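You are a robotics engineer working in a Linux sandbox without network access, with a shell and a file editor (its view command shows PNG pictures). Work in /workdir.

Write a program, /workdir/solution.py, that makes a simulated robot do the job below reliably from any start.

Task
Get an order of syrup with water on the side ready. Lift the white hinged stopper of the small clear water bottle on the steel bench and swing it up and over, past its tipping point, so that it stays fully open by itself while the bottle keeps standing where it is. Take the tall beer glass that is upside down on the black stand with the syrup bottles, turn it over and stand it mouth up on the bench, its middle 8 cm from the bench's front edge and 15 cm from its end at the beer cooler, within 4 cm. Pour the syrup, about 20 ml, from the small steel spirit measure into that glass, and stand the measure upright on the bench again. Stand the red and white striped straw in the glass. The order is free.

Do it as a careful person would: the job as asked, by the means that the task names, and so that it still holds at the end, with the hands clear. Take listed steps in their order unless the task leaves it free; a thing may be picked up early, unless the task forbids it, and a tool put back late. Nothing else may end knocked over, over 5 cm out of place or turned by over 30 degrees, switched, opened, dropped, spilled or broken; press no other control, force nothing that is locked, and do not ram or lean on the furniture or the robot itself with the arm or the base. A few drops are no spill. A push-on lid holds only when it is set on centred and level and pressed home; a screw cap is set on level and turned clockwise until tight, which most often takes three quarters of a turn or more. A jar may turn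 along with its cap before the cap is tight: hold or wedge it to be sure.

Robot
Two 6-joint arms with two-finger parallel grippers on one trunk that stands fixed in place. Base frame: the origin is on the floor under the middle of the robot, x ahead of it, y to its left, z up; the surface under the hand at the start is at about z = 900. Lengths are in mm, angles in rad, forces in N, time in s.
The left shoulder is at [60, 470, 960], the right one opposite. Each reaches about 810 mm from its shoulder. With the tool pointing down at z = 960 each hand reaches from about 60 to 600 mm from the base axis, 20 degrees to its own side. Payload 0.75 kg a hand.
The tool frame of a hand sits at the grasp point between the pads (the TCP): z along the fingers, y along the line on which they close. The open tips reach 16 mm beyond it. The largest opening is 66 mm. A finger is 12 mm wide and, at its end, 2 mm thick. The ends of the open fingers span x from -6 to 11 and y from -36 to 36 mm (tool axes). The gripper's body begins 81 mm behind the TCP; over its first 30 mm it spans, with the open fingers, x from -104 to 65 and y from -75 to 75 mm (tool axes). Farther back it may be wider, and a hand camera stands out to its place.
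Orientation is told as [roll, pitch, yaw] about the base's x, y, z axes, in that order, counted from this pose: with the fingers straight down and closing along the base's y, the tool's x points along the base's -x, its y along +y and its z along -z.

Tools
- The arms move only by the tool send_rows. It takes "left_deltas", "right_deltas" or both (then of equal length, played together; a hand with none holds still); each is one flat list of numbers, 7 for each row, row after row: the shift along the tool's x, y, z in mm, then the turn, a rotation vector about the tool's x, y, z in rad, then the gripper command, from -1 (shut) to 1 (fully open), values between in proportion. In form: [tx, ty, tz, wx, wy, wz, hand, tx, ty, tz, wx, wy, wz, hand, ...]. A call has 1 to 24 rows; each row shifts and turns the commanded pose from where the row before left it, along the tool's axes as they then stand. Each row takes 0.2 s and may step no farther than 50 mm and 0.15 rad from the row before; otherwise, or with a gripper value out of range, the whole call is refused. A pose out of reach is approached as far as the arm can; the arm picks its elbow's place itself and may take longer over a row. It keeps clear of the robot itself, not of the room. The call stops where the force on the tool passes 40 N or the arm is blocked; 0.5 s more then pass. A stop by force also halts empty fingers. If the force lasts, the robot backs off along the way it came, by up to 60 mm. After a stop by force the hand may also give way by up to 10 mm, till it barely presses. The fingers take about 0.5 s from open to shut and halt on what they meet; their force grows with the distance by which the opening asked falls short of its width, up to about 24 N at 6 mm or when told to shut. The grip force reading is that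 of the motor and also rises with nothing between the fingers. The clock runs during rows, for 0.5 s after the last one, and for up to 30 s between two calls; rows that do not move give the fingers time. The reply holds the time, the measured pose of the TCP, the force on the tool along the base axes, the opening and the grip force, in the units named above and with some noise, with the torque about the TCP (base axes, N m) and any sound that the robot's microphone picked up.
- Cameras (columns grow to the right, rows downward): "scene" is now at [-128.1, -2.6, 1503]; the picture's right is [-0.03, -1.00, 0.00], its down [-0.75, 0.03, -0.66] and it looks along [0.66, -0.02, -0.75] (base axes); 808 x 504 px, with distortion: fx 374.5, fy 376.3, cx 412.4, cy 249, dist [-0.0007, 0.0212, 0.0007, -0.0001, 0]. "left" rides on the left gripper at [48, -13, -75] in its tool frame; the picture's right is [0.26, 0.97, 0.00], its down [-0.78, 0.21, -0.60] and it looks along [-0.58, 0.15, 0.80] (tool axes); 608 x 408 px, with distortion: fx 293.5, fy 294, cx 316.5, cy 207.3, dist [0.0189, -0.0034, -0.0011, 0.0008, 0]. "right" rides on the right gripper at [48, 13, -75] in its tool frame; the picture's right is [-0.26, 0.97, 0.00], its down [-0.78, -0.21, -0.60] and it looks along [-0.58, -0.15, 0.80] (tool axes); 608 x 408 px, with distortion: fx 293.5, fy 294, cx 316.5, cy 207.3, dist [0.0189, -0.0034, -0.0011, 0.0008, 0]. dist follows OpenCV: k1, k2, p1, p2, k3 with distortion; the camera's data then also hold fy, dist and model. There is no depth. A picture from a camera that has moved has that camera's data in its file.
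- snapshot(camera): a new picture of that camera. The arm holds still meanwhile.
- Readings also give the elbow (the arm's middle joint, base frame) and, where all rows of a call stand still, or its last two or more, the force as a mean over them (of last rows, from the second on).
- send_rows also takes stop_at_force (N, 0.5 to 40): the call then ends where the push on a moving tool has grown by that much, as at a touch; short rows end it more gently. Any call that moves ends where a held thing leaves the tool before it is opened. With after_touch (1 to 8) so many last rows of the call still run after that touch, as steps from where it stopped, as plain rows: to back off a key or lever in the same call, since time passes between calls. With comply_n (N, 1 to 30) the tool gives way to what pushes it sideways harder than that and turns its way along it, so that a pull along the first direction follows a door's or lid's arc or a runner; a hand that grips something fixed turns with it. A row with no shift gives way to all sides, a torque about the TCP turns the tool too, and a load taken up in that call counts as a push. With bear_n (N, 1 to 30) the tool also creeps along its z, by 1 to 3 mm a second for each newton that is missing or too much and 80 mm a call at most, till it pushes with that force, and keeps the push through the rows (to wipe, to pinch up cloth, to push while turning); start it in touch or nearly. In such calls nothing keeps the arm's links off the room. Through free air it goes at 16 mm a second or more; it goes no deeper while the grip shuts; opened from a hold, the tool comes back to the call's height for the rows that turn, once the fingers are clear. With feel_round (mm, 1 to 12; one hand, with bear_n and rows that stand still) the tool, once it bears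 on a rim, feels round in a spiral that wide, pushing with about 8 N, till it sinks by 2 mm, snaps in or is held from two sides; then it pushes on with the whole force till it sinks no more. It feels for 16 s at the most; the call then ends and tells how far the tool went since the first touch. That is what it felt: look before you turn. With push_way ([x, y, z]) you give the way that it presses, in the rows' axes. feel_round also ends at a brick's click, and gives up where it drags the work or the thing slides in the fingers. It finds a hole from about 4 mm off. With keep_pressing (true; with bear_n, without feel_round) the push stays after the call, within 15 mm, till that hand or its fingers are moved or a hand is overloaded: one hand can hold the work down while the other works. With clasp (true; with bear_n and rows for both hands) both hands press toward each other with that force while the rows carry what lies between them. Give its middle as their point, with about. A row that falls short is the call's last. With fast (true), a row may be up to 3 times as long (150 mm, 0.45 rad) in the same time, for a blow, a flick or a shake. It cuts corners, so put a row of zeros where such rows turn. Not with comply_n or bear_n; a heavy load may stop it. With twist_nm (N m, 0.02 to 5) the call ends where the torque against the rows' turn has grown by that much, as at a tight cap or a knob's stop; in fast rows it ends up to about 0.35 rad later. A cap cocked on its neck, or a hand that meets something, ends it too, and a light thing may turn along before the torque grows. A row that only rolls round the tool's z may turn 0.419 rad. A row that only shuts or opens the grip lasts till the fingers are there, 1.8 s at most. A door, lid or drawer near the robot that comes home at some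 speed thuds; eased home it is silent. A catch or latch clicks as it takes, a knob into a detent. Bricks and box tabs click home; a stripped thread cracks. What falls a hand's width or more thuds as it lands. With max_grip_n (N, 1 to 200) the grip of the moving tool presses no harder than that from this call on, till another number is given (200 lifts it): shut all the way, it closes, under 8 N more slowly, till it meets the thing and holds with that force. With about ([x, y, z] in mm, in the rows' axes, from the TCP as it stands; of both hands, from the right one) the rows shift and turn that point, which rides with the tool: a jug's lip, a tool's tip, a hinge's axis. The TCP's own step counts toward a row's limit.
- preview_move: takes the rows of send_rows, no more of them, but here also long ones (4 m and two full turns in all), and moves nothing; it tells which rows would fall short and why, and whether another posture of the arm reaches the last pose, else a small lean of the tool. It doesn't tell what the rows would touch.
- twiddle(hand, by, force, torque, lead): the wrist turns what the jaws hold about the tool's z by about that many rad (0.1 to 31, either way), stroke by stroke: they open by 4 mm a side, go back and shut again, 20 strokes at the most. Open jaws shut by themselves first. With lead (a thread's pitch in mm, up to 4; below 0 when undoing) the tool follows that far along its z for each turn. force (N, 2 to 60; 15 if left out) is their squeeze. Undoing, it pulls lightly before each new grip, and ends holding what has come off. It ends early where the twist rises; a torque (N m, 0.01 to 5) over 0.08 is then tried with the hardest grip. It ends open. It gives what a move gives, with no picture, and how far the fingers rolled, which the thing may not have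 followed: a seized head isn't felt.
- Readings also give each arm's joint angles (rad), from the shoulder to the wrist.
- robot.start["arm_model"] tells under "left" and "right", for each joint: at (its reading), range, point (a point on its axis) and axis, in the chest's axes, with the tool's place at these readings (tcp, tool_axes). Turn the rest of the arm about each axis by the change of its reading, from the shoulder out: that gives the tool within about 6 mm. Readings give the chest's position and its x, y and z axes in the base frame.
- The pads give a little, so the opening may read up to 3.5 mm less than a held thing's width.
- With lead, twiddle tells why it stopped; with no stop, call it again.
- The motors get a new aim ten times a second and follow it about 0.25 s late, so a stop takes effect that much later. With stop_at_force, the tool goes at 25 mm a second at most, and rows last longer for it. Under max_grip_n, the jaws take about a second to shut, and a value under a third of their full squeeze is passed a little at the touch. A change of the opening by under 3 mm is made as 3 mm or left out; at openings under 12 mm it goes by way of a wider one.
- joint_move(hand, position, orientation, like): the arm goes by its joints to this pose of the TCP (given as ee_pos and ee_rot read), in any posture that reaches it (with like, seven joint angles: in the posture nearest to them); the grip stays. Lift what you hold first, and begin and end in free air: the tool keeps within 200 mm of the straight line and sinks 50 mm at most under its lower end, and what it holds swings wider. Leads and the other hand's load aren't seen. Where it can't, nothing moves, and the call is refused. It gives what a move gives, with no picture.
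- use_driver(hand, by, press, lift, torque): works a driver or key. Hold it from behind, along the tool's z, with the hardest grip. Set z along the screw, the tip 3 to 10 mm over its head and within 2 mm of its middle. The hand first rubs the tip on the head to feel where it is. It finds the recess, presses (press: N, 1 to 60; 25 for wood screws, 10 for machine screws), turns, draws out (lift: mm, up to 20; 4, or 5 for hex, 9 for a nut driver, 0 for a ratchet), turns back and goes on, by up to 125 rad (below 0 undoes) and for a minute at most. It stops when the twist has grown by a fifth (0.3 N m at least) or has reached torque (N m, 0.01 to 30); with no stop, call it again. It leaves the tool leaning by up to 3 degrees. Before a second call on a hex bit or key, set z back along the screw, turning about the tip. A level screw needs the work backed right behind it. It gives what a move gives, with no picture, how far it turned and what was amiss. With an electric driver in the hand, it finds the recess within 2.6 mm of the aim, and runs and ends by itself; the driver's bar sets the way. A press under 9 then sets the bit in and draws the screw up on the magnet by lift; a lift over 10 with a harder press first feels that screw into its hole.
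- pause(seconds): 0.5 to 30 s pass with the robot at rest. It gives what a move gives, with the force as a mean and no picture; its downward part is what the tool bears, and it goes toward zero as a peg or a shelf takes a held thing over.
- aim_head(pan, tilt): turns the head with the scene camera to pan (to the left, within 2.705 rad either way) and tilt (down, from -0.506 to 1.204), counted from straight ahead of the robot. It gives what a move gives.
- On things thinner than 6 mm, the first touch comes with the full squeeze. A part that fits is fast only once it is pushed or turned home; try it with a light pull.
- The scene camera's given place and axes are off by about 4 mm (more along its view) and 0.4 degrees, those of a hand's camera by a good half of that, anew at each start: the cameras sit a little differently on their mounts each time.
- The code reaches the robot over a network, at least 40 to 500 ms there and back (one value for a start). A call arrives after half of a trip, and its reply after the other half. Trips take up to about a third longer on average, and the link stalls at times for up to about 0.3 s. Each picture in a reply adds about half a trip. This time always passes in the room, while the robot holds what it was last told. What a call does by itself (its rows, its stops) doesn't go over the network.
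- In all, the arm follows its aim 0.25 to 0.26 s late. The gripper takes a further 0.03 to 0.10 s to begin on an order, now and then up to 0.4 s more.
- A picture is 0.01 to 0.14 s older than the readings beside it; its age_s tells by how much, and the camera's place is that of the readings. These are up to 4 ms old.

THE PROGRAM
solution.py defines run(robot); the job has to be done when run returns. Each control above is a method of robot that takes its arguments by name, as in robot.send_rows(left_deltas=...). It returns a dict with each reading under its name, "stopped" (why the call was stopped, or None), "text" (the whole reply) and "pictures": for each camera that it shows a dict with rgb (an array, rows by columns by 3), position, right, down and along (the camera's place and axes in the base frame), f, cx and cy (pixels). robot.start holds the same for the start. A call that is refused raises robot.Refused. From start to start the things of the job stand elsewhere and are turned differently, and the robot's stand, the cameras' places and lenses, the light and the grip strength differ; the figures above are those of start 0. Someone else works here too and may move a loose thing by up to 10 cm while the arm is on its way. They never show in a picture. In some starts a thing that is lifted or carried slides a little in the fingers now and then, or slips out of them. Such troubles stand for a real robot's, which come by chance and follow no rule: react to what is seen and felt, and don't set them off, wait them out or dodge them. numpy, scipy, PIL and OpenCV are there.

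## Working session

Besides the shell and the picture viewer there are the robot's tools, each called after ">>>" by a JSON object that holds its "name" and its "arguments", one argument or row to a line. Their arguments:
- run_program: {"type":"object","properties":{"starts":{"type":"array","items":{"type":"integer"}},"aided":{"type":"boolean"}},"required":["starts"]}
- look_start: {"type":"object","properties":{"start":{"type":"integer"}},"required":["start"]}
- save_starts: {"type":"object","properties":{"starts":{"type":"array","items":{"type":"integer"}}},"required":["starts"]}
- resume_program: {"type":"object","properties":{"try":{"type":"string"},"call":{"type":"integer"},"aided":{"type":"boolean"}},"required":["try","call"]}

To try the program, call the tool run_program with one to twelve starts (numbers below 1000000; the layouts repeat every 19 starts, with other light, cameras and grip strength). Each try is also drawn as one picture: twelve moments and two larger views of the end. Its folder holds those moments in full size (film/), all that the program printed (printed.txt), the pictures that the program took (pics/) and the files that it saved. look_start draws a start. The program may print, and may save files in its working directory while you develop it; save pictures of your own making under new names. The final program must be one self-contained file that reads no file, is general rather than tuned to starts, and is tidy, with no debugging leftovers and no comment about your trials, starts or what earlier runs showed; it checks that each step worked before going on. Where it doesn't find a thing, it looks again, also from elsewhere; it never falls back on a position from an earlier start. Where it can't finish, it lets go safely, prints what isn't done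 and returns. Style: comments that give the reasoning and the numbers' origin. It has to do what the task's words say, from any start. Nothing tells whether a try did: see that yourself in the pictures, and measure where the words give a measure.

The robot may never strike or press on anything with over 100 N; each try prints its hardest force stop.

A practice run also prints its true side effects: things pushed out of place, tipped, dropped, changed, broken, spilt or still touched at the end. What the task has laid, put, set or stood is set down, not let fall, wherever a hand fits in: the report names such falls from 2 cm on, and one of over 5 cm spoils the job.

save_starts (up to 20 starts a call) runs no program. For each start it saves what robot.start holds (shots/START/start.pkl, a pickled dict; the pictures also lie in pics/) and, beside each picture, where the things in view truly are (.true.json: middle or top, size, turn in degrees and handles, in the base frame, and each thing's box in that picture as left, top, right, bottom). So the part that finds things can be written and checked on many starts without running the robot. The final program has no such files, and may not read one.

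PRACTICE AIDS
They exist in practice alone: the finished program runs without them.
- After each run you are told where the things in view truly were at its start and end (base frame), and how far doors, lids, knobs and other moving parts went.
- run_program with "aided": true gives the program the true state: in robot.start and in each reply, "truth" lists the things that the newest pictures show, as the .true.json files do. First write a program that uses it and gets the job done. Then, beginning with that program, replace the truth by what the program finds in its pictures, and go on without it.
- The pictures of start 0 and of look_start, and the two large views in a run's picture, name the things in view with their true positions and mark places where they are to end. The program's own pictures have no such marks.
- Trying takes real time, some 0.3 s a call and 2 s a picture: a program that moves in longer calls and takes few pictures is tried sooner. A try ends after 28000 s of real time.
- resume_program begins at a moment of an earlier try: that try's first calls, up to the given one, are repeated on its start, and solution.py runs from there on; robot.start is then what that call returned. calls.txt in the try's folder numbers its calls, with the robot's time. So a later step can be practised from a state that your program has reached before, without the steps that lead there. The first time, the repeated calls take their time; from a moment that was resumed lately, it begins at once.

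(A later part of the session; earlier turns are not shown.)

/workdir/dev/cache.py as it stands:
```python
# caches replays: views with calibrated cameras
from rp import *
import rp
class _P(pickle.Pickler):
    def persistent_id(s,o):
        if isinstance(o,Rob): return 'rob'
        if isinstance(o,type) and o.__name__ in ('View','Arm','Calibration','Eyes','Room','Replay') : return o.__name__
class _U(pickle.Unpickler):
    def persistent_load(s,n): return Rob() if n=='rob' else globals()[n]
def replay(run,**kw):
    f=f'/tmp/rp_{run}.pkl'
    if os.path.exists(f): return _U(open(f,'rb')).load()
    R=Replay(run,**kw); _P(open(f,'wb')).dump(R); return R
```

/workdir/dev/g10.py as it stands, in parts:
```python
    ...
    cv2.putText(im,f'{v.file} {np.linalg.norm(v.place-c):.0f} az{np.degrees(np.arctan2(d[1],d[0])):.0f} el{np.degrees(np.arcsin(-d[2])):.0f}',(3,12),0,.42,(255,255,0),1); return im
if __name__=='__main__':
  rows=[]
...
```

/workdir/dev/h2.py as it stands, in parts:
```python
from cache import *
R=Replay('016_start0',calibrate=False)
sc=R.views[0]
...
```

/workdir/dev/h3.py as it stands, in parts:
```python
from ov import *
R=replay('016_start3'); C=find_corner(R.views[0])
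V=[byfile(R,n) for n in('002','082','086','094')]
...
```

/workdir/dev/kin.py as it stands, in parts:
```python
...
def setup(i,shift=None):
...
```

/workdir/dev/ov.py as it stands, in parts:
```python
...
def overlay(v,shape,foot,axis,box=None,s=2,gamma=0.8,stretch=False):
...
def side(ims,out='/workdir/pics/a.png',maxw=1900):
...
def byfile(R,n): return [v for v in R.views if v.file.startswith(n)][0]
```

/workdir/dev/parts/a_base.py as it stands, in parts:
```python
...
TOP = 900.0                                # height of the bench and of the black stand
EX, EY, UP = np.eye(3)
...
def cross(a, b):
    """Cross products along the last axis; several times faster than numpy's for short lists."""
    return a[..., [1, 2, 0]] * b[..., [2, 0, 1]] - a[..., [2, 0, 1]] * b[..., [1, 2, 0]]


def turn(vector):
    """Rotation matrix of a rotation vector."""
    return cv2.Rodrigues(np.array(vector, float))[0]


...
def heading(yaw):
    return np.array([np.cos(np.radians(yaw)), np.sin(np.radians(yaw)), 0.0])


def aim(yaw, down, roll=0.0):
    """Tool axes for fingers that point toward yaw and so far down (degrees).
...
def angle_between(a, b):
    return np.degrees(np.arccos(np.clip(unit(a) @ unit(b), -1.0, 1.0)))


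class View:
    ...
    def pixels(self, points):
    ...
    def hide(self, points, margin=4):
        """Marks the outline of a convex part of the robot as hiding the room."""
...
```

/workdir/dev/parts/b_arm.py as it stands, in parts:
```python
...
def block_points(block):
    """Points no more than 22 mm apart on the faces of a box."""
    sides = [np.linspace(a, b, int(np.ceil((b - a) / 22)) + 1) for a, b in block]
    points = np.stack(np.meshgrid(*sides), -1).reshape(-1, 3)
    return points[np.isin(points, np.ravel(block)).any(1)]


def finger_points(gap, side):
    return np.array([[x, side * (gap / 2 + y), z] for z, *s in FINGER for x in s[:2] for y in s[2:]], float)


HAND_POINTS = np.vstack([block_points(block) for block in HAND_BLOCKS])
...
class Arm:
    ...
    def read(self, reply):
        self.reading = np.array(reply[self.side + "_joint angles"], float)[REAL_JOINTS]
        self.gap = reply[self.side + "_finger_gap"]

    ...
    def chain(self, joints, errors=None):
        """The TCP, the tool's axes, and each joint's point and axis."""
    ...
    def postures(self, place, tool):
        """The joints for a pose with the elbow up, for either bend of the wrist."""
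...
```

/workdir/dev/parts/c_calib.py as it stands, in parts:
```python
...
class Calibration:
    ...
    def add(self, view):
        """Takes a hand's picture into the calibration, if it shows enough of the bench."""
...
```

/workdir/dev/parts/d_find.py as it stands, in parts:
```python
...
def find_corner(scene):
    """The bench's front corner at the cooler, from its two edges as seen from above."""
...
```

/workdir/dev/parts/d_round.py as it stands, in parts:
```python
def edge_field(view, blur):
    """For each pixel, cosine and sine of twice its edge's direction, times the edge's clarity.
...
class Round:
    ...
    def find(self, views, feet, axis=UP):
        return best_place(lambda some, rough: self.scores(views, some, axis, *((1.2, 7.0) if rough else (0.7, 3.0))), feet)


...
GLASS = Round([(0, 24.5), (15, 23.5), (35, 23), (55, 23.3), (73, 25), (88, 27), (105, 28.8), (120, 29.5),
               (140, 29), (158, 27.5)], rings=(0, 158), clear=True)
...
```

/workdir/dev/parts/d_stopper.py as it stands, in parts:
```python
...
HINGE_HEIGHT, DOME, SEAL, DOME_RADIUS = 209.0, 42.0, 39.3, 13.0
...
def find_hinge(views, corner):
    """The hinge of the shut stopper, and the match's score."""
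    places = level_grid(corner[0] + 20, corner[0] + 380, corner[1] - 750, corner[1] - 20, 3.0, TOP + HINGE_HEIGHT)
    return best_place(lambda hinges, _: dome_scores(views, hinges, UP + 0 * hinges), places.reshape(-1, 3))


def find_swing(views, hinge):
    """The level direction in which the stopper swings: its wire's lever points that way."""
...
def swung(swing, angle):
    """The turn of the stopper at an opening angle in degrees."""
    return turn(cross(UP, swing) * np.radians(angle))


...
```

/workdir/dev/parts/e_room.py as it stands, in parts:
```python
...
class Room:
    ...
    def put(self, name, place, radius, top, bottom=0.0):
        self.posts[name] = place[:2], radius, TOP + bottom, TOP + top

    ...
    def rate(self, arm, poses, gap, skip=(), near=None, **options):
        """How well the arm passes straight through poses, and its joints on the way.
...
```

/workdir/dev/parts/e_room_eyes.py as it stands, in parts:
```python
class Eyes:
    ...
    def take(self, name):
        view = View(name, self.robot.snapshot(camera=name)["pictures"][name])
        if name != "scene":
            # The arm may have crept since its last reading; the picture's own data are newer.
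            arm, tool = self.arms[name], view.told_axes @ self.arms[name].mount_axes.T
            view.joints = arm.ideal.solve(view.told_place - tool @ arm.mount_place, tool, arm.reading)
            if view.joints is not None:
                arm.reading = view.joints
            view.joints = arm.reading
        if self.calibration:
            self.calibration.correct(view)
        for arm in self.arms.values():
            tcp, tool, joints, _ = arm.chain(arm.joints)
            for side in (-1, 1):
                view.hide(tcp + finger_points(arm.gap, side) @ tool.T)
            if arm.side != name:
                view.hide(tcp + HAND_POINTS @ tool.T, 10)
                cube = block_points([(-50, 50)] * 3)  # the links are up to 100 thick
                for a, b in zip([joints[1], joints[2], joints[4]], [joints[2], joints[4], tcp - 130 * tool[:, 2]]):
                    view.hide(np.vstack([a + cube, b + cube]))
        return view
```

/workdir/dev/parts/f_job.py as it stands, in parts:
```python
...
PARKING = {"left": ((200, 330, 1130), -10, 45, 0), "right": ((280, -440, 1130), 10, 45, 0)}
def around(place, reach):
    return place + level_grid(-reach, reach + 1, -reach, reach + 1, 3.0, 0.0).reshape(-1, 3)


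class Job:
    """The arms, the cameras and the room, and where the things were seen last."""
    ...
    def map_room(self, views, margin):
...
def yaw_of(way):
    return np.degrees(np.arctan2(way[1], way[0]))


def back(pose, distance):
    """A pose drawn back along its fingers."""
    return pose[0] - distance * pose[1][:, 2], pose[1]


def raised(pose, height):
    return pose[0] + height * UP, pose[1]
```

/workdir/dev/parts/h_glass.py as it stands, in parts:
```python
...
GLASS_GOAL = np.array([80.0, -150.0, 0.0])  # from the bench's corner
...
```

View /workdir/pics/a.png

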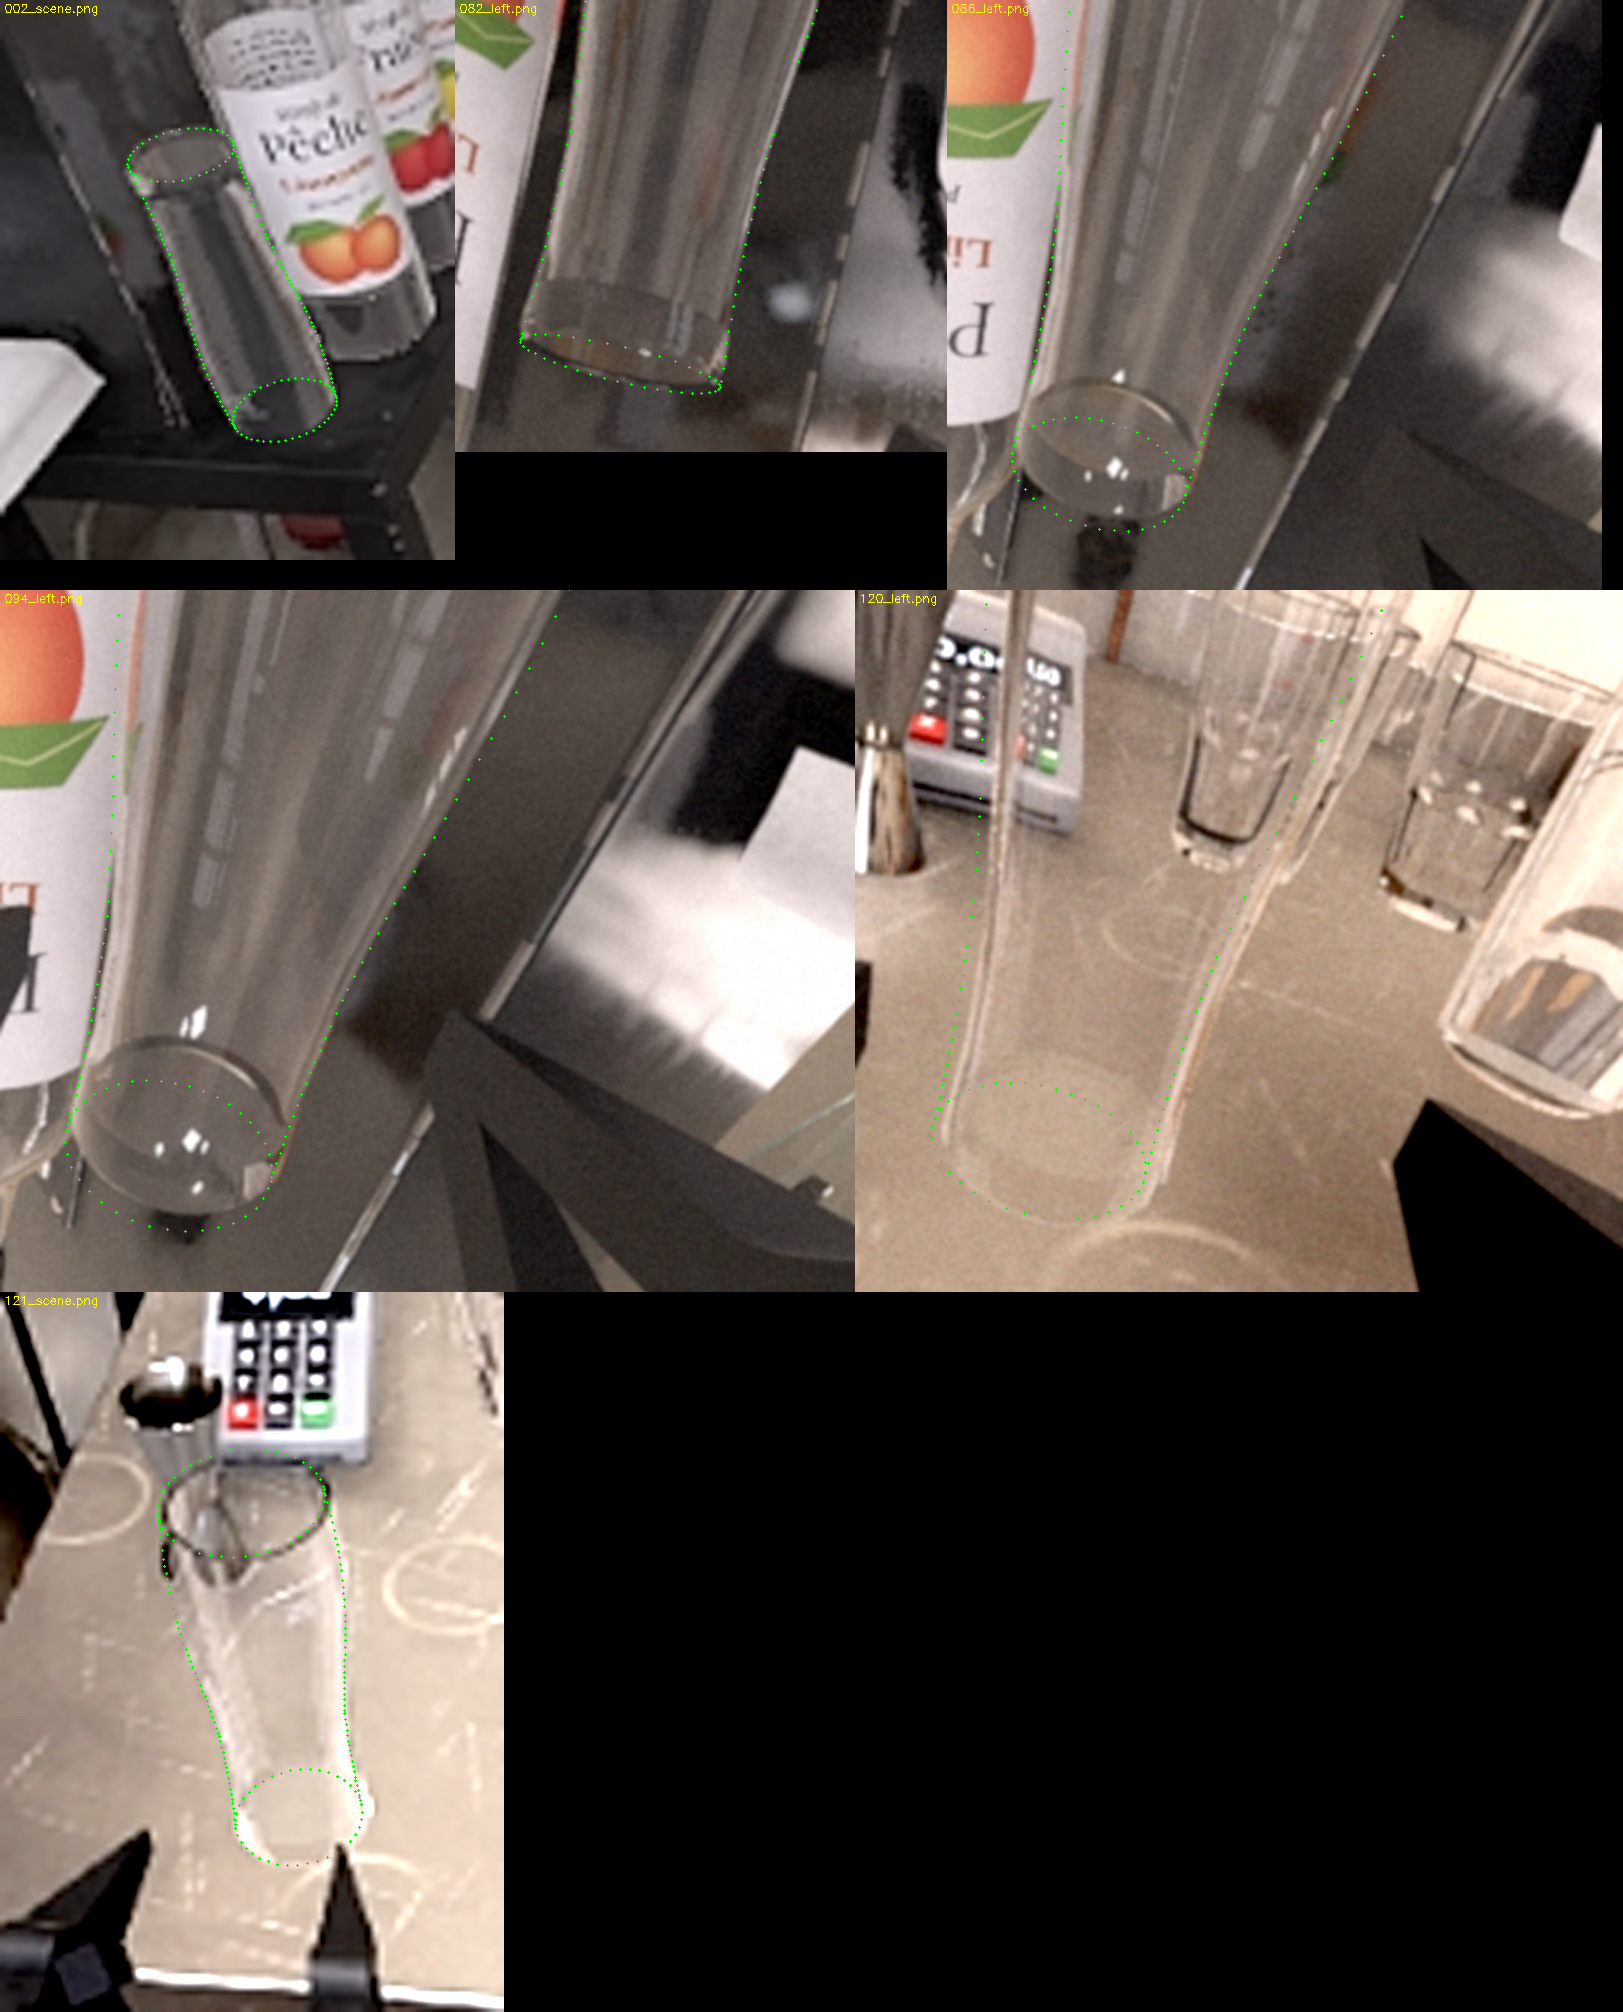

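```bash
cd /workdir/dev; cat > h4.py <<'E'
from ov import *
ims=[]
for run,ns,g in(('016_start11',('128','129'),(441,140)),('016_start0',('124','125'),(327,81))):
    R=replay(run); C=find_corner(R.views[0]); print(C)
    g=np.r_[g,900.]
    for n in ns:
        v=byfile(R,n); b,s=GLASS.find([v],around(g,9)); print(n,b,s)
        im=overlay(v,GLASS,b,UP,s=6 if v.name=='scene' else 2.5,stretch=True); ims.append(im)
        if v.name=='scene':
            w=copy.copy(v); w.rgb=(edge_field(v,0.7)*[127,127,0]+[127,127,0]+v.free[...,None]*[0,0,127]).astype(np.uint8); ims.append(overlay(w,GLASS,b,UP,s=6,gamma=1))
side(ims)
E
python3 h4.py | grep -v match
```

```text
[363. 290. 900.]
128 [441.3 140.8 900. ] 0.36702892576204454
129 [444.  139.2 900. ] 0.22351657352319212
[262. 236. 900.]
124 [331.5  79.5 900. ] 0.3145685774950065
125 [331.2  79.9 900. ] 0.41956920218301236
```

View /workdir/pics/a.png

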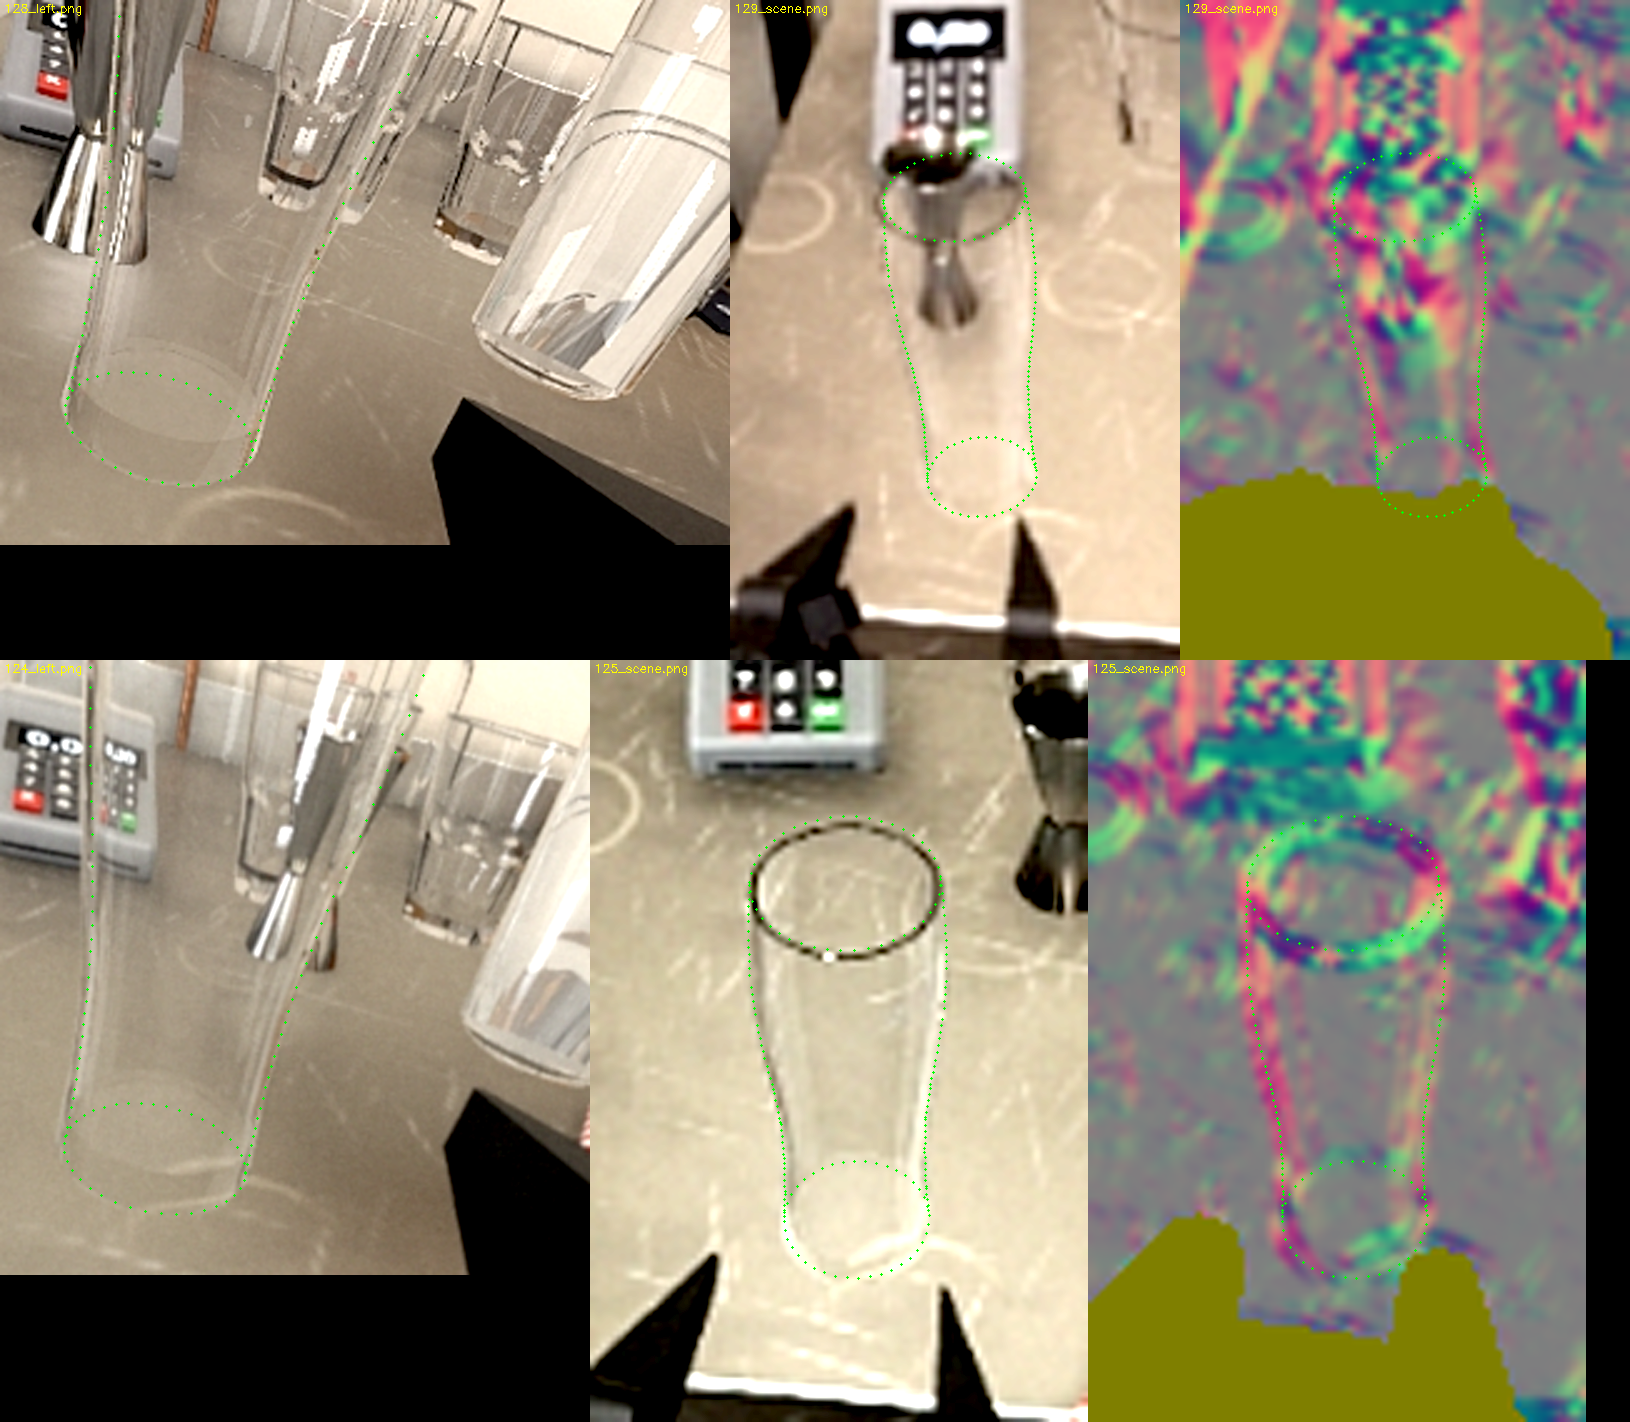

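```bash
cd /workdir/dev; cat > h5.py <<'E'
from ov import *
ims=[]
for run in ('016_start3','016_start11'):
    R=replay(run); C=find_corner(R.views[0])
    V=[v for v in R.views if v.tag=='stopper']
    h,s=find_hinge(R.views[:12],C); sw=find_swing(R.views[:12],h); print(h,s,sw,[v.file for v in V])
    for k,v in enumerate(V):
        if v.name=='scene': continue
        ax=UP if k<3 else swung(sw,125)@UP
        im=(255*(v.rgb/255.)**.7).astype(np.uint8); im[v.free==0]//=2
        for p in (h,h+DOME*ax): cv2.circle(im,np.rint(v.pixels(p)).astype(int).tolist(),2,(0,255,0),-1)
        cv2.putText(im,v.file,(4,12),0,.4,(255,255,0),1); ims.append(cv2.resize(im,None,fx=.78,fy=.78,interpolation=cv2.INTER_AREA))
side(ims)
E
python3 h5.py | grep -v match
```

```text
[ 506.    25.5 1109. ] 0.7160283151906841 [-1.   -0.07  0.  ] ['050_scene.png', '051_left.png', '052_right.png', '073_scene.png', '074_left.png', '075_right.png']
[ 552.9  -18.3 1109. ] 0.5734091132570583 [-1.   -0.07  0.  ] ['050_scene.png', '051_left.png', '052_right.png', '079_scene.png', '080_left.png', '081_right.png']
```

View /workdir/pics/a.png

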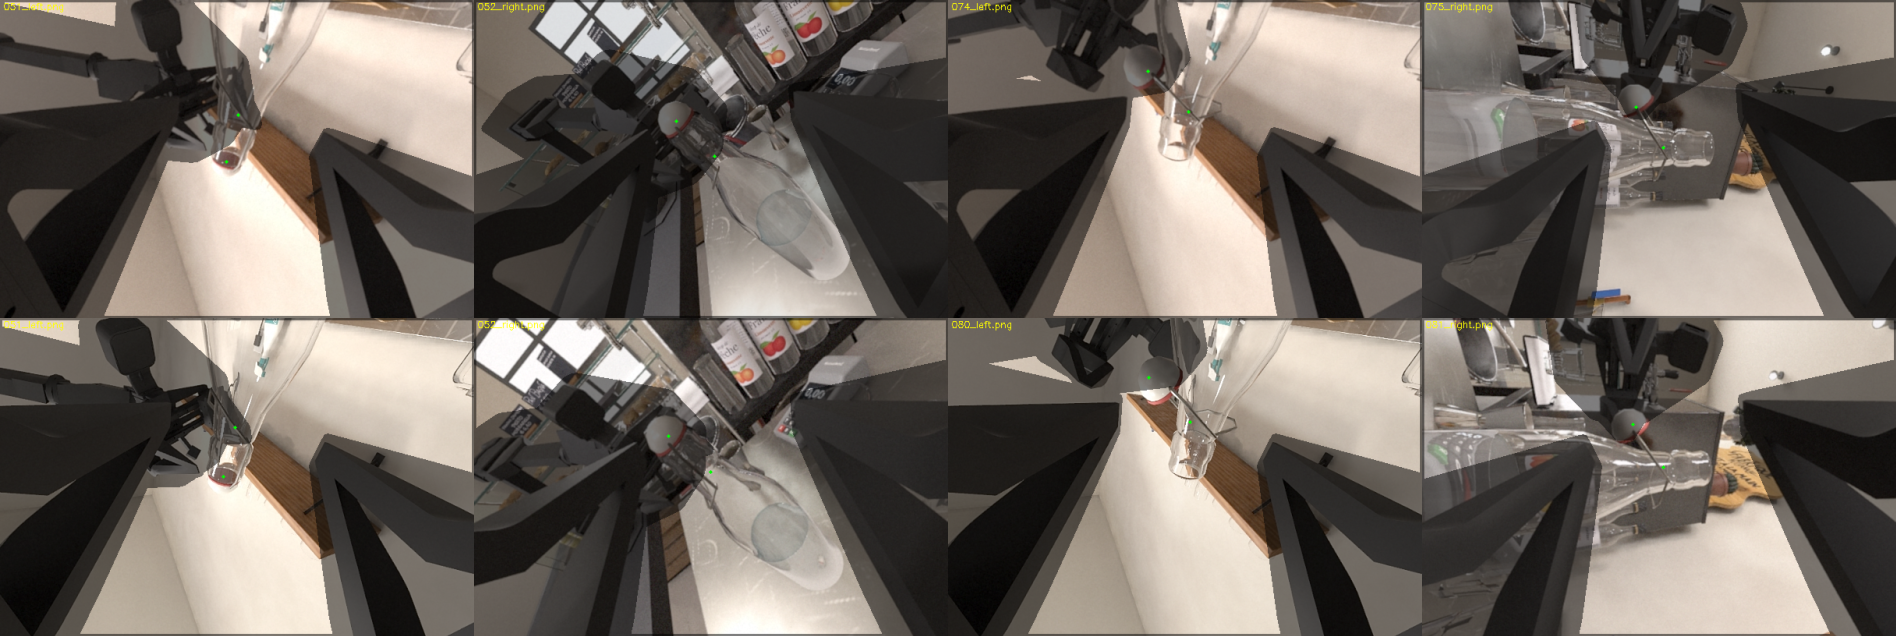

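```bash
cd /workdir/dev; python3 - <<'E'
p='parts/e_room_eyes.py'; s=open(p).read()
a=s.index('        for arm in self.arms.values():\n            tcp')
s=s[:a]+'''        # To a hand's camera the other arm is mostly behind what it looks at, so it isn't marked.
        for arm in self.arms.values() if name == "scene" else [self.arms[name]]:
            tcp, tool, joints, _ = arm.chain(arm.joints)
            for side in (-1, 1):
                view.hide(tcp + finger_points(arm.gap, side) @ tool.T)
            if name == "scene":
                view.hide(tcp + HAND_POINTS @ tool.T)
                cube = block_points([(-40, 40)] * 3)  # the links are up to 80 thick
                for a, b in zip([joints[1], joints[2], joints[4]], [joints[2], joints[4], tcp - 140 * tool[:, 2]]):
                    view.hide(np.vstack([a + cube, b + cube]))
        return view
'''
open(p,'w').write(s)
E
cat > k2.py <<'E'
from kin import *
def upright(tool,axis): return turn(cross(tool@axis,UP))@tool
def pouring(glass,foot,axis,yaw,side,tilts,down=32):
    way=heading(yaw+side); level=upright(aim(yaw,down),axis); lip=foot+level.T@(88*UP+21*way); out=[]
    for t in tilts:
        tool=turn(cross(UP,way)*np.radians(t))@level
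        h=np.interp(t,[0,15,30,45,60],[102,100,62,32,16])
        out.append((glass+(158+h)*UP-8*way-tool@lip,tool))
    return out
def mk(i):
    rob=setup(i); job=Job(rob); job.map_room([None],0); room=job.room
    room.put("stopper", job.hinge + 32 * job.swing, 24, 212, 165)
    room.put('glass',job.corner+GLASS_GOAL,30,158)
    pl,*an=PARKING['right']; job.right.reading=job.right.postures(np.array(pl,float),aim(*an))[0]
    return rob,job
if __name__=='__main__':
  import io,contextlib
  seen=set()
  for i in range(19):
    with contextlib.redirect_stdout(io.StringIO()): rob,job=mk(i)
    arm,room=job.left,job.room; G=job.corner+GLASS_GOAL
    res=[]
    for down in (32,42):
      for yaw in range(-130,71,10):
        g=job.measure+38*UP,aim(yaw,down)
        m,p=room.rate(arm,[back(g,70),g],50,('measure','bench'))
        if p:
            m2,p2=room.rate(arm,[g,raised(g,175)],25,('measure','bench'),near=p[-1])
            res.append((round(min(m,m2)),yaw,down,int(np.sign(p[0][4]))) if p2 else (-99,yaw,down,0))
    res.sort(reverse=True); W=rob.W
    t=np.clip((G-W['straw'])@W['way'],-98,98); ds=np.linalg.norm((W['straw']+t*W['way']-G)[:2])
    print(i,job.corner[:2],(job.measure-G)[:2],'straw dist %.0f'%ds,res[:5])
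    if tuple(job.corner) in seen: continue
    seen.add(tuple(job.corner))
    tool=aim(0,32); foot,axis=tool.T@(-38*UP),tool.T@UP; res=[]
    for yaw in range(-110,51,20):
        for side in (-90,-70,-50,50,70,90):
            P=pouring(G,foot,axis,yaw,side,range(0,121,15))
            for near in arm.postures(*P[0]):
                m,p=room.rate(arm,P,25,('measure',),near=near)
                if p: res.append((round(m),yaw,side,int(np.sign(p[0][4])),round(float(np.abs(np.array(p)[:,4]).min()),1)))
    res.sort(reverse=True); print('     pour',res[:14])
E
time python3 k2.py
```

```text
0 [260. 240.] [161. -67.] straw dist 118 [(1, -60, 42, 1), (-3, -60, 32, 1), (-3, -70, 42, 1), (-3, -80, 42, 1), (-7, -70, 32, 1)]
     pour [(11, 10, 50, 1, 0.4), (11, -10, 50, 1, 0.7), (11, -30, 50, 1, 0.7), (11, -50, 50, 1, 0.4), (11, -70, 50, 1, 0.5), (11, -70, -50, 1, 0.6), (11, -90, -50, 1, 0.7), (11, -110, -50, 1, 0.5), (10, -50, -50, 1, 0.4), (3, -10, -70, 1, 1.1), (3, -30, -70, 1, 0.7), (3, -50, 70, 1, 0.4), (3, -50, -70, 1, 0.4), (3, -70, 70, 1, 0.5)]
1 [260. 290.] [121.  55.] straw dist 230 [(30, -60, 32, 1), (30, -70, 42, 1), (30, -70, 32, 1), (30, -80, 42, 1), (30, -80, 32, 1)]
     pour [(11, 10, 50, 1, 0.5), (11, -10, 50, 1, 0.7), (11, -30, 50, 1, 0.7), (11, -50, 50, 1, 0.4), (11, -50, -50, 1, 0.4), (11, -70, -50, 1, 0.7), (11, -90, -50, 1, 0.7), (11, -110, -50, 1, 0.5), (3, -10, -70, 1, 1.0), (3, -30, -70, 1, 0.6), (3, -50, 70, 1, 0.4), (3, -50, -70, 1, 0.4), (3, -70, 70, 1, 0.6), (3, -90, 70, 1, 1.0)]
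2 [260. 340.] [101.  41.] straw dist 209 [(30, -80, 42, 1), (30, -80, 32, 1), (27, -90, 42, 1), (25, -70, 32, 1), (25, -90, 32, 1)]
     pour [(11, 10, 50, 1, 0.6), (11, -10, 50, 1, 0.7), (11, -30, 50, 1, 0.7), (11, -30, -50, 1, 0.6), (11, -50, 50, 1, 0.4), (11, -50, -50, 1, 0.5), (11, -70, -50, 1, 0.7), (11, -90, -50, 1, 0.7), (11, -110, -50, 1, 0.4), (3, -10, -70, 1, 1.0), (3, -30, 70, 1, 0.4), (3, -30, -70, 1, 0.5), (3, -50, 70, 1, 0.4), (3, -50, -70, 1, 0.5)]
3 [310. 340.] [145.  71.] straw dist 227 [(24, -40, 42, 1), (24, -50, 42, 1), (23, -40, 32, 1), (23, -50, 32, 1), (23, -60, 42, 1)]
     pour [(11, 10, 50, 1, 0.6), (11, -10, 50, 1, 0.7), (11, -30, 50, 1, 0.5), (11, -30, -50, 1, 0.5), (11, -50, 50, 1, 0.5), (11, -50, -50, 1, 0.5), (11, -70, -50, 1, 0.7), (11, -90, -50, 1, 0.6), (7, -110, -50, 1, 0.3), (6, 30, 50, 1, 0.3), (3, -10, -70, 1, 0.8), (3, -30, 70, 1, 0.5), (3, -30, -70, 1, 0.4), (3, -50, 70, 1, 0.4)]
4 [260. 290.] [95.  3.] straw dist 270 [(19, -100, 42, 1), (17, -90, 32, 1), (14, -100, 32, 1), (10, -110, 42, 1), (7, -90, 42, 1)]
5 [260. 290.] [ -2. -76.] straw dist 301 [(16, 40, 42, 1), (15, 40, 32, 1), (15, 30, 42, 1), (14, 30, 32, 1), (14, 20, 32, 1)]
6 [260. 290.] [146.   4.] straw dist 99 [(21, -60, 42, 1), (20, -60, 32, 1), (7, -70, 42, 1), (5, -50, 42, 1), (5, -70, 32, 1)]
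7 [260. 340.] [ 23. -90.] straw dist 294 [(30, 30, 32, 1), (22, 20, 32, 1), (19, 30, 42, 1), (15, 40, 32, 1), (11, 20, 42, 1)]
8 [310. 290.] [112. -67.] straw dist 186 [(7, -90, 42, 1), (7, -90, 32, 1), (7, -100, 42, 1), (-1, -100, 32, 1), (-6, -80, 42, 1)]
     pour [(11, 10, 50, 1, 0.6), (11, -10, 50, 1, 0.7), (11, -30, 50, 1, 0.6), (11, -30, -50, 1, 0.5), (11, -50, -50, 1, 0.4), (11, -70, -50, 1, 0.7), (11, -90, -50, 1, 0.7), (10, -50, 50, 1, 0.4), (10, -110, -50, 1, 0.4), (3, -10, -70, 1, 0.9), (3, -30, 70, 1, 0.4), (3, -30, -70, 1, 0.5), (3, -50, 70, 1, 0.4), (3, -50, -70, 1, 0.4)]
9 [310. 290.] [ 73. -75.] straw dist 259 [(-9, 20, 32, 1), (-10, -110, 42, 1), (-10, -110, 32, 1), (-16, 20, 42, 1), (-18, 10, 42, 1)]
10 [260. 290.] [96. 54.] straw dist 194 [(30, -70, 32, 1), (30, -80, 42, 1), (30, -80, 32, 1), (30, -90, 42, 1), (30, -90, 32, 1)]
11 [360. 290.] [117.  35.] straw dist 235 [(27, -70, 32, 1), (24, -80, 42, 1), (24, -80, 32, 1), (21, -70, 42, 1), (15, -60, 32, 1)]
     pour [(11, 10, 50, 1, 0.6), (11, -10, 50, 1, 0.7), (11, -30, 50, 1, 0.5), (11, -30, -50, 1, 0.5), (11, -50, 50, 1, 0.4), (11, -50, -50, 1, 0.5), (11, -70, -50, 1, 0.7), (11, -90, -50, 1, 0.7), (7, -110, -50, 1, 0.3), (6, 30, 50, 1, 0.3), (3, -10, -70, 1, 0.8), (3, -30, 70, 1, 0.5), (3, -30, -70, 1, 0.4), (3, -50, 70, 1, 0.4)]
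12 [310. 290.] [76. 51.] straw dist 173 [(30, -80, 32, 1), (30, -90, 42, 1), (30, -90, 32, 1), (30, -100, 42, 1), (30, -100, 32, 1)]
13 [360. 290.] [128.  59.] straw dist 113 [(30, -50, 42, 1), (30, -50, 32, 1), (30, -60, 42, 1), (30, -60, 32, 1), (30, -70, 42, 1)]
14 [260. 240.] [126.  44.] straw dist 284 [(30, -70, 42, 1), (30, -70, 32, 1), (28, -60, 32, 1), (26, -60, 42, 1), (25, -80, 32, 1)]
15 [260. 290.] [120. -68.] straw dist 67 [(8, -100, 42, 1), (5, -90, 42, 1), (5, -90, 32, 1), (5, -110, 42, 1), (2, -80, 42, 1)]
16 [260. 290.] [147. -29.] straw dist 156 [(8, -60, 42, 1), (8, -60, 32, 1), (6, -70, 42, 1), (4, -70, 32, 1), (-3, -80, 42, 1)]
17 [260. 290.] [ 89. -67.] straw dist 280 [(9, -120, 42, 1), (7, -120, 32, 1), (2, -110, 42, 1), (2, -110, 32, 1), (-6, -100, 42, 1)]
18 [360. 290.] [152.  14.] straw dist 245 [(17, -50, 42, 1), (16, -50, 32, 1), (16, -60, 42, 1), (16, -60, 32, 1), (10, -70, 42, 1)]
real	0m26.612s
user	0m26.497s
sys	0m0.198s
```

```bash
cd /workdir/dev; cat > k3.py <<'E'
from k2 import *
def sgrasp(middle,way,lean):
    tool=aim(yaw_of(way),90-lean,180)
    l=np.radians(lean); spot=middle-(98.5-20)*way
    place=np.r_[spot[:2],TOP]-tool@[10,0,16]+ (4*way)
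    return place,tool
def inserting(glass,end,way,yaw,tilt,depths):
    out=[]
    for d in depths:
        t=np.radians(tilt)*min(1,25/max(d,1e-3)) if d<140 else 0
        want=-UP*np.cos(t)+heading(yaw)*np.sin(t)
        tool=aim(yaw,0,180); tool=aim(yaw,angle_between(way,-EX)-np.degrees(t),180)
        tip=glass+(158-d)*UP+heading(yaw)*max(d,0)*np.tan(t)
        out.append((tip-tool@end,tool))
    return out
import io,contextlib
seen=set()
for i in range(19):
    with contextlib.redirect_stdout(io.StringIO()): rob,job=mk(i)
    room=job.room; G=job.corner+GLASS_GOAL; W=rob.W
    for a in job.arms.values():
        pl,*an=PARKING[a.side]; a.reading=a.postures(np.array(pl,float),aim(*an))[0]
    print(i,job.corner[:2],(W['straw']-job.corner)[:2],'yaw %.0f'%yaw_of(W['way']))
    for arm in job.arms.values():
        res=[]
        for sg in (1,-1):
            for lean in (0,20,-20):
                g=sgrasp(W['straw'],sg*W['way'],lean)
                m,p=room.rate(arm,[raised(g,70),g],30,('bench',))
                if p: res.append((round(m),sg,lean,int(np.sign(p[0][4]))))
        res.sort(reverse=True); print('    ',arm.side,res)
    if tuple(job.corner) in seen: continue
    seen.add(tuple(job.corner))
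    for arm in job.arms.values():
        for lean in (0,20,-20):
            g=sgrasp(W['straw'],W['way'],lean); end=g[1].T@(W['straw']+98.5*W['way']-g[0]); way=g[1].T@W['way']
            res=[]
            for yaw in range(-90,91,15):
                for tilt in (0,20):
                    P=inserting(G,end,way if lean>=0 else way,yaw,tilt,[-20,0,25,50,100,141]) if lean>=0 else None
                    if not P: continue
                    m,p=room.rate(arm,P,6,())
                    if p: res.append((round(m),yaw,tilt,int(np.sign(p[0][4])),round(float(np.array(p)[:,2].min()),1)))
            res.sort(reverse=True); print('        ins',arm.side,lean,res[:8])
E
python3 k3.py | cut -c1-220
```

```text
0 [260. 240.] [  53. -272.] yaw -31
     left [(30, 1, 20, 1), (16, 1, 0, 1), (13, 1, -20, 1)]
     right [(30, 1, 20, 1), (16, 1, 0, 1), (13, 1, -20, 1), (-20, -1, -20, 1), (-31, -1, 0, 1), (-34, -1, 20, 1)]
        ins left 0 [(19, 90, 20, 1, 1.3), (19, 90, 0, 1, 1.7), (19, 75, 20, 1, 1.1), (19, 75, 0, 1, 1.5), (19, 60, 20, 1, 0.9), (19, 60, 0, 1, 1.2), (19, 45, 20, 1, 0.6), (19, 45, 0, 1, 0.9)]
        ins left 20 [(30, 90, 20, 1, 0.7), (30, 90, 0, 1, 1.4), (30, 75, 0, 1, 1.2), (30, 60, 0, 1, 0.9)]
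        ins left -20 []
        ins right 0 [(18, -90, 0, 1, 1.2), (-24, -75, 0, 1, 0.9)]
        ins right 20 [(26, -90, 0, 1, 0.6)]
        ins right -20 []
1 [260. 290.] [ 118. -392.] yaw 169
     left []
     right [(30, -1, 20, 1), (30, -1, 0, 1), (18, -1, -20, 1), (-16, 1, 0, 1), (-16, 1, -20, 1)]
        ins left 0 [(19, 90, 20, 1, 1.4), (19, 90, 0, 1, 1.8), (19, 75, 20, 1, 1.3), (19, 75, 0, 1, 1.6), (19, 60, 20, 1, 1.1), (19, 60, 0, 1, 1.3), (19, 45, 20, 1, 0.9), (19, 45, 0, 1, 1.0)]
        ins left 20 [(30, 90, 20, 1, 1.0), (30, 90, 0, 1, 1.5), (30, 75, 20, 1, 0.8), (30, 75, 0, 1, 1.3), (30, 60, 20, 1, 0.6), (30, 60, 0, 1, 1.0), (30, 45, 0, 1, 0.6)]
        ins left -20 []
        ins right 0 [(18, -90, 0, 1, 0.9)]
        ins right 20 []
        ins right -20 []
2 [260. 340.] [  19. -438.] yaw 102
     left [(30, -1, 20, 1), (30, -1, 0, 1)]
     right [(30, 1, 20, 1), (30, 1, 0, 1), (30, 1, -20, 1), (30, -1, 0, 1), (30, -1, -20, 1)]
        ins left 0 [(19, 90, 20, 1, 1.5), (19, 90, 0, 1, 1.8), (19, 75, 20, 1, 1.4), (19, 75, 0, 1, 1.6), (19, 60, 20, 1, 1.2), (19, 60, 0, 1, 1.4), (19, 45, 20, 1, 1.0), (19, 45, 0, 1, 1.1)]
        ins left 20 [(30, 90, 20, 1, 1.1), (30, 90, 0, 1, 1.5), (30, 75, 20, 1, 1.0), (30, 75, 0, 1, 1.4), (30, 60, 20, 1, 0.9), (30, 60, 0, 1, 1.1), (30, 45, 20, 1, 0.7), (30, 45, 0, 1, 0.8)]
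        ins left -20 []
        ins right 0 []
        ins right 20 []
        ins right -20 []
3 [310. 340.] [ 121. -384.] yaw -7
     left [(30, 1, 20, 1)]
     right [(30, 1, 20, 1), (30, 1, 0, 1)]
        ins left 0 [(19, 90, 20, 1, 1.3), (19, 90, 0, 1, 1.7), (19, 75, 20, 1, 1.2), (19, 75, 0, 1, 1.4), (19, 60, 20, 1, 1.0), (19, 60, 0, 1, 1.1), (19, 45, 20, 1, 0.7), (19, 45, 0, 1, 0.8)]
        ins left 20 [(30, 90, 20, 1, 0.9), (30, 90, 0, 1, 1.4), (30, 75, 20, 1, 0.7), (30, 75, 0, 1, 1.1), (30, 60, 0, 1, 0.8)]
        ins left -20 []
        ins right 0 []
        ins right 20 []
        ins right -20 []
4 [260. 290.] [  63. -430.] yaw 12
     left []
     right [(30, 1, 20, 1), (30, 1, 0, 1), (30, 1, -20, 1), (16, -1, -20, 1), (-1, -1, 0, 1), (-19, -1, 20, 1)]
5 [260. 290.] [  62. -453.] yaw -11
     left []
     right [(30, 1, 20, 1), (30, 1, 0, 1), (30, 1, -20, 1), (30, -1, 0, 1), (30, -1, -20, 1), (20, -1, 20, 1)]
6 [260. 290.] [  65. -252.] yaw 8
     left [(30, 1, 20, 1), (30, 1, 0, 1), (21, 1, -20, 1), (-13, -1, -20, 1), (-35, -1, 0, 1)]
     right [(30, 1, 20, 1), (30, 1, 0, 1)]
7 [260. 340.] [ 159. -433.] yaw -167
     left []
     right [(30, -1, 20, 1), (30, -1, 0, 1), (30, -1, -20, 1), (3, 1, -20, 1)]
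8 [310. 290.] [  44. -405.] yaw -133
     left []
     right [(-19, 1, -20, 1), (-21, 1, 0, 1)]
        ins left 0 [(19, 90, 20, 1, 1.2), (19, 90, 0, 1, 1.6), (19, 75, 20, 1, 1.0), (19, 75, 0, 1, 1.4), (19, 60, 20, 1, 0.8), (19, 60, 0, 1, 1.1), (19, 45, 0, 1, 0.6)]
        ins left 20 [(30, 90, 20, 1, 0.7), (30, 90, 0, 1, 1.3), (30, 75, 0, 1, 1.0), (30, 60, 0, 1, 0.6)]
        ins left -20 []
        ins right 0 []
        ins right 20 []
        ins right -20 []
9 [310. 290.] [  59. -465.] yaw -141
     left []
     right [(30, -1, 20, 1), (16, 1, -20, 1), (-19, 1, 0, 1)]
10 [260. 290.] [  25. -430.] yaw 96
     left [(30, -1, 20, 1)]
     right [(30, 1, 20, 1), (30, 1, 0, 1), (30, 1, -20, 1), (30, -1, 20, 1), (30, -1, 0, 1), (30, -1, -20, 1)]
11 [360. 290.] [ 139. -446.] yaw -39
     left []
     right [(30, -1, -20, 1), (22, 1, 20, 1), (19, 1, 0, 1), (19, 1, -20, 1)]
        ins left 0 [(19, 90, 20, 1, 1.0), (19, 90, 0, 1, 1.4), (19, 75, 20, 1, 0.7), (19, 75, 0, 1, 1.1), (19, 60, 0, 1, 0.7)]
        ins left 20 [(30, 90, 0, 1, 1.1), (30, 75, 0, 1, 0.7)]
        ins left -20 []
        ins right 0 []
        ins right 20 []
        ins right -20 []
12 [310. 290.] [  61. -336.] yaw 152
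     left [(30, -1, 20, 1), (30, -1, 0, 1)]
     right [(30, -1, 20, 1), (30, -1, 0, 1), (30, -1, -20, 1), (-17, 1, -20, 1), (-24, 1, 0, 1)]
13 [360. 290.] [  84. -329.] yaw -123
     left []
     right [(30, -1, 20, 1), (30, -1, 0, 1)]
14 [260. 240.] [  57. -452.] yaw -164
     left []
     right [(30, 1, -20, 1), (30, -1, 20, 1), (30, -1, 0, 1), (30, -1, -20, 1), (16, 1, 0, 1), (-6, 1, 20, 1)]
15 [260. 290.] [  37. -309.] yaw 76
     left [(30, 1, -20, 1), (-15, -1, -20, 1), (-25, -1, 0, 1), (-41, -1, 20, 1)]
     right [(30, 1, 20, 1), (30, 1, 0, 1), (30, 1, -20, 1), (-15, -1, -20, 1)]
16 [260. 290.] [  37. -398.] yaw -90
     left [(23, 1, 0, 1), (-8, 1, 20, 1)]
     right [(30, -1, 20, 1), (30, -1, 0, 1), (30, -1, -20, 1), (23, 1, 0, 1), (22, 1, -20, 1)]
17 [260. 290.] [  75. -431.] yaw -7
     left []
     right [(30, 1, 20, 1), (30, 1, 0, 1), (30, 1, -20, 1), (26, -1, -20, 1), (19, -1, 0, 1), (-14, -1, 20, 1)]
18 [360. 290.] [  60. -394.] yaw 174
     left []
     right [(30, -1, 20, 1), (30, -1, 0, 1), (30, -1, -20, 1), (-3, 1, -20, 1)]
```

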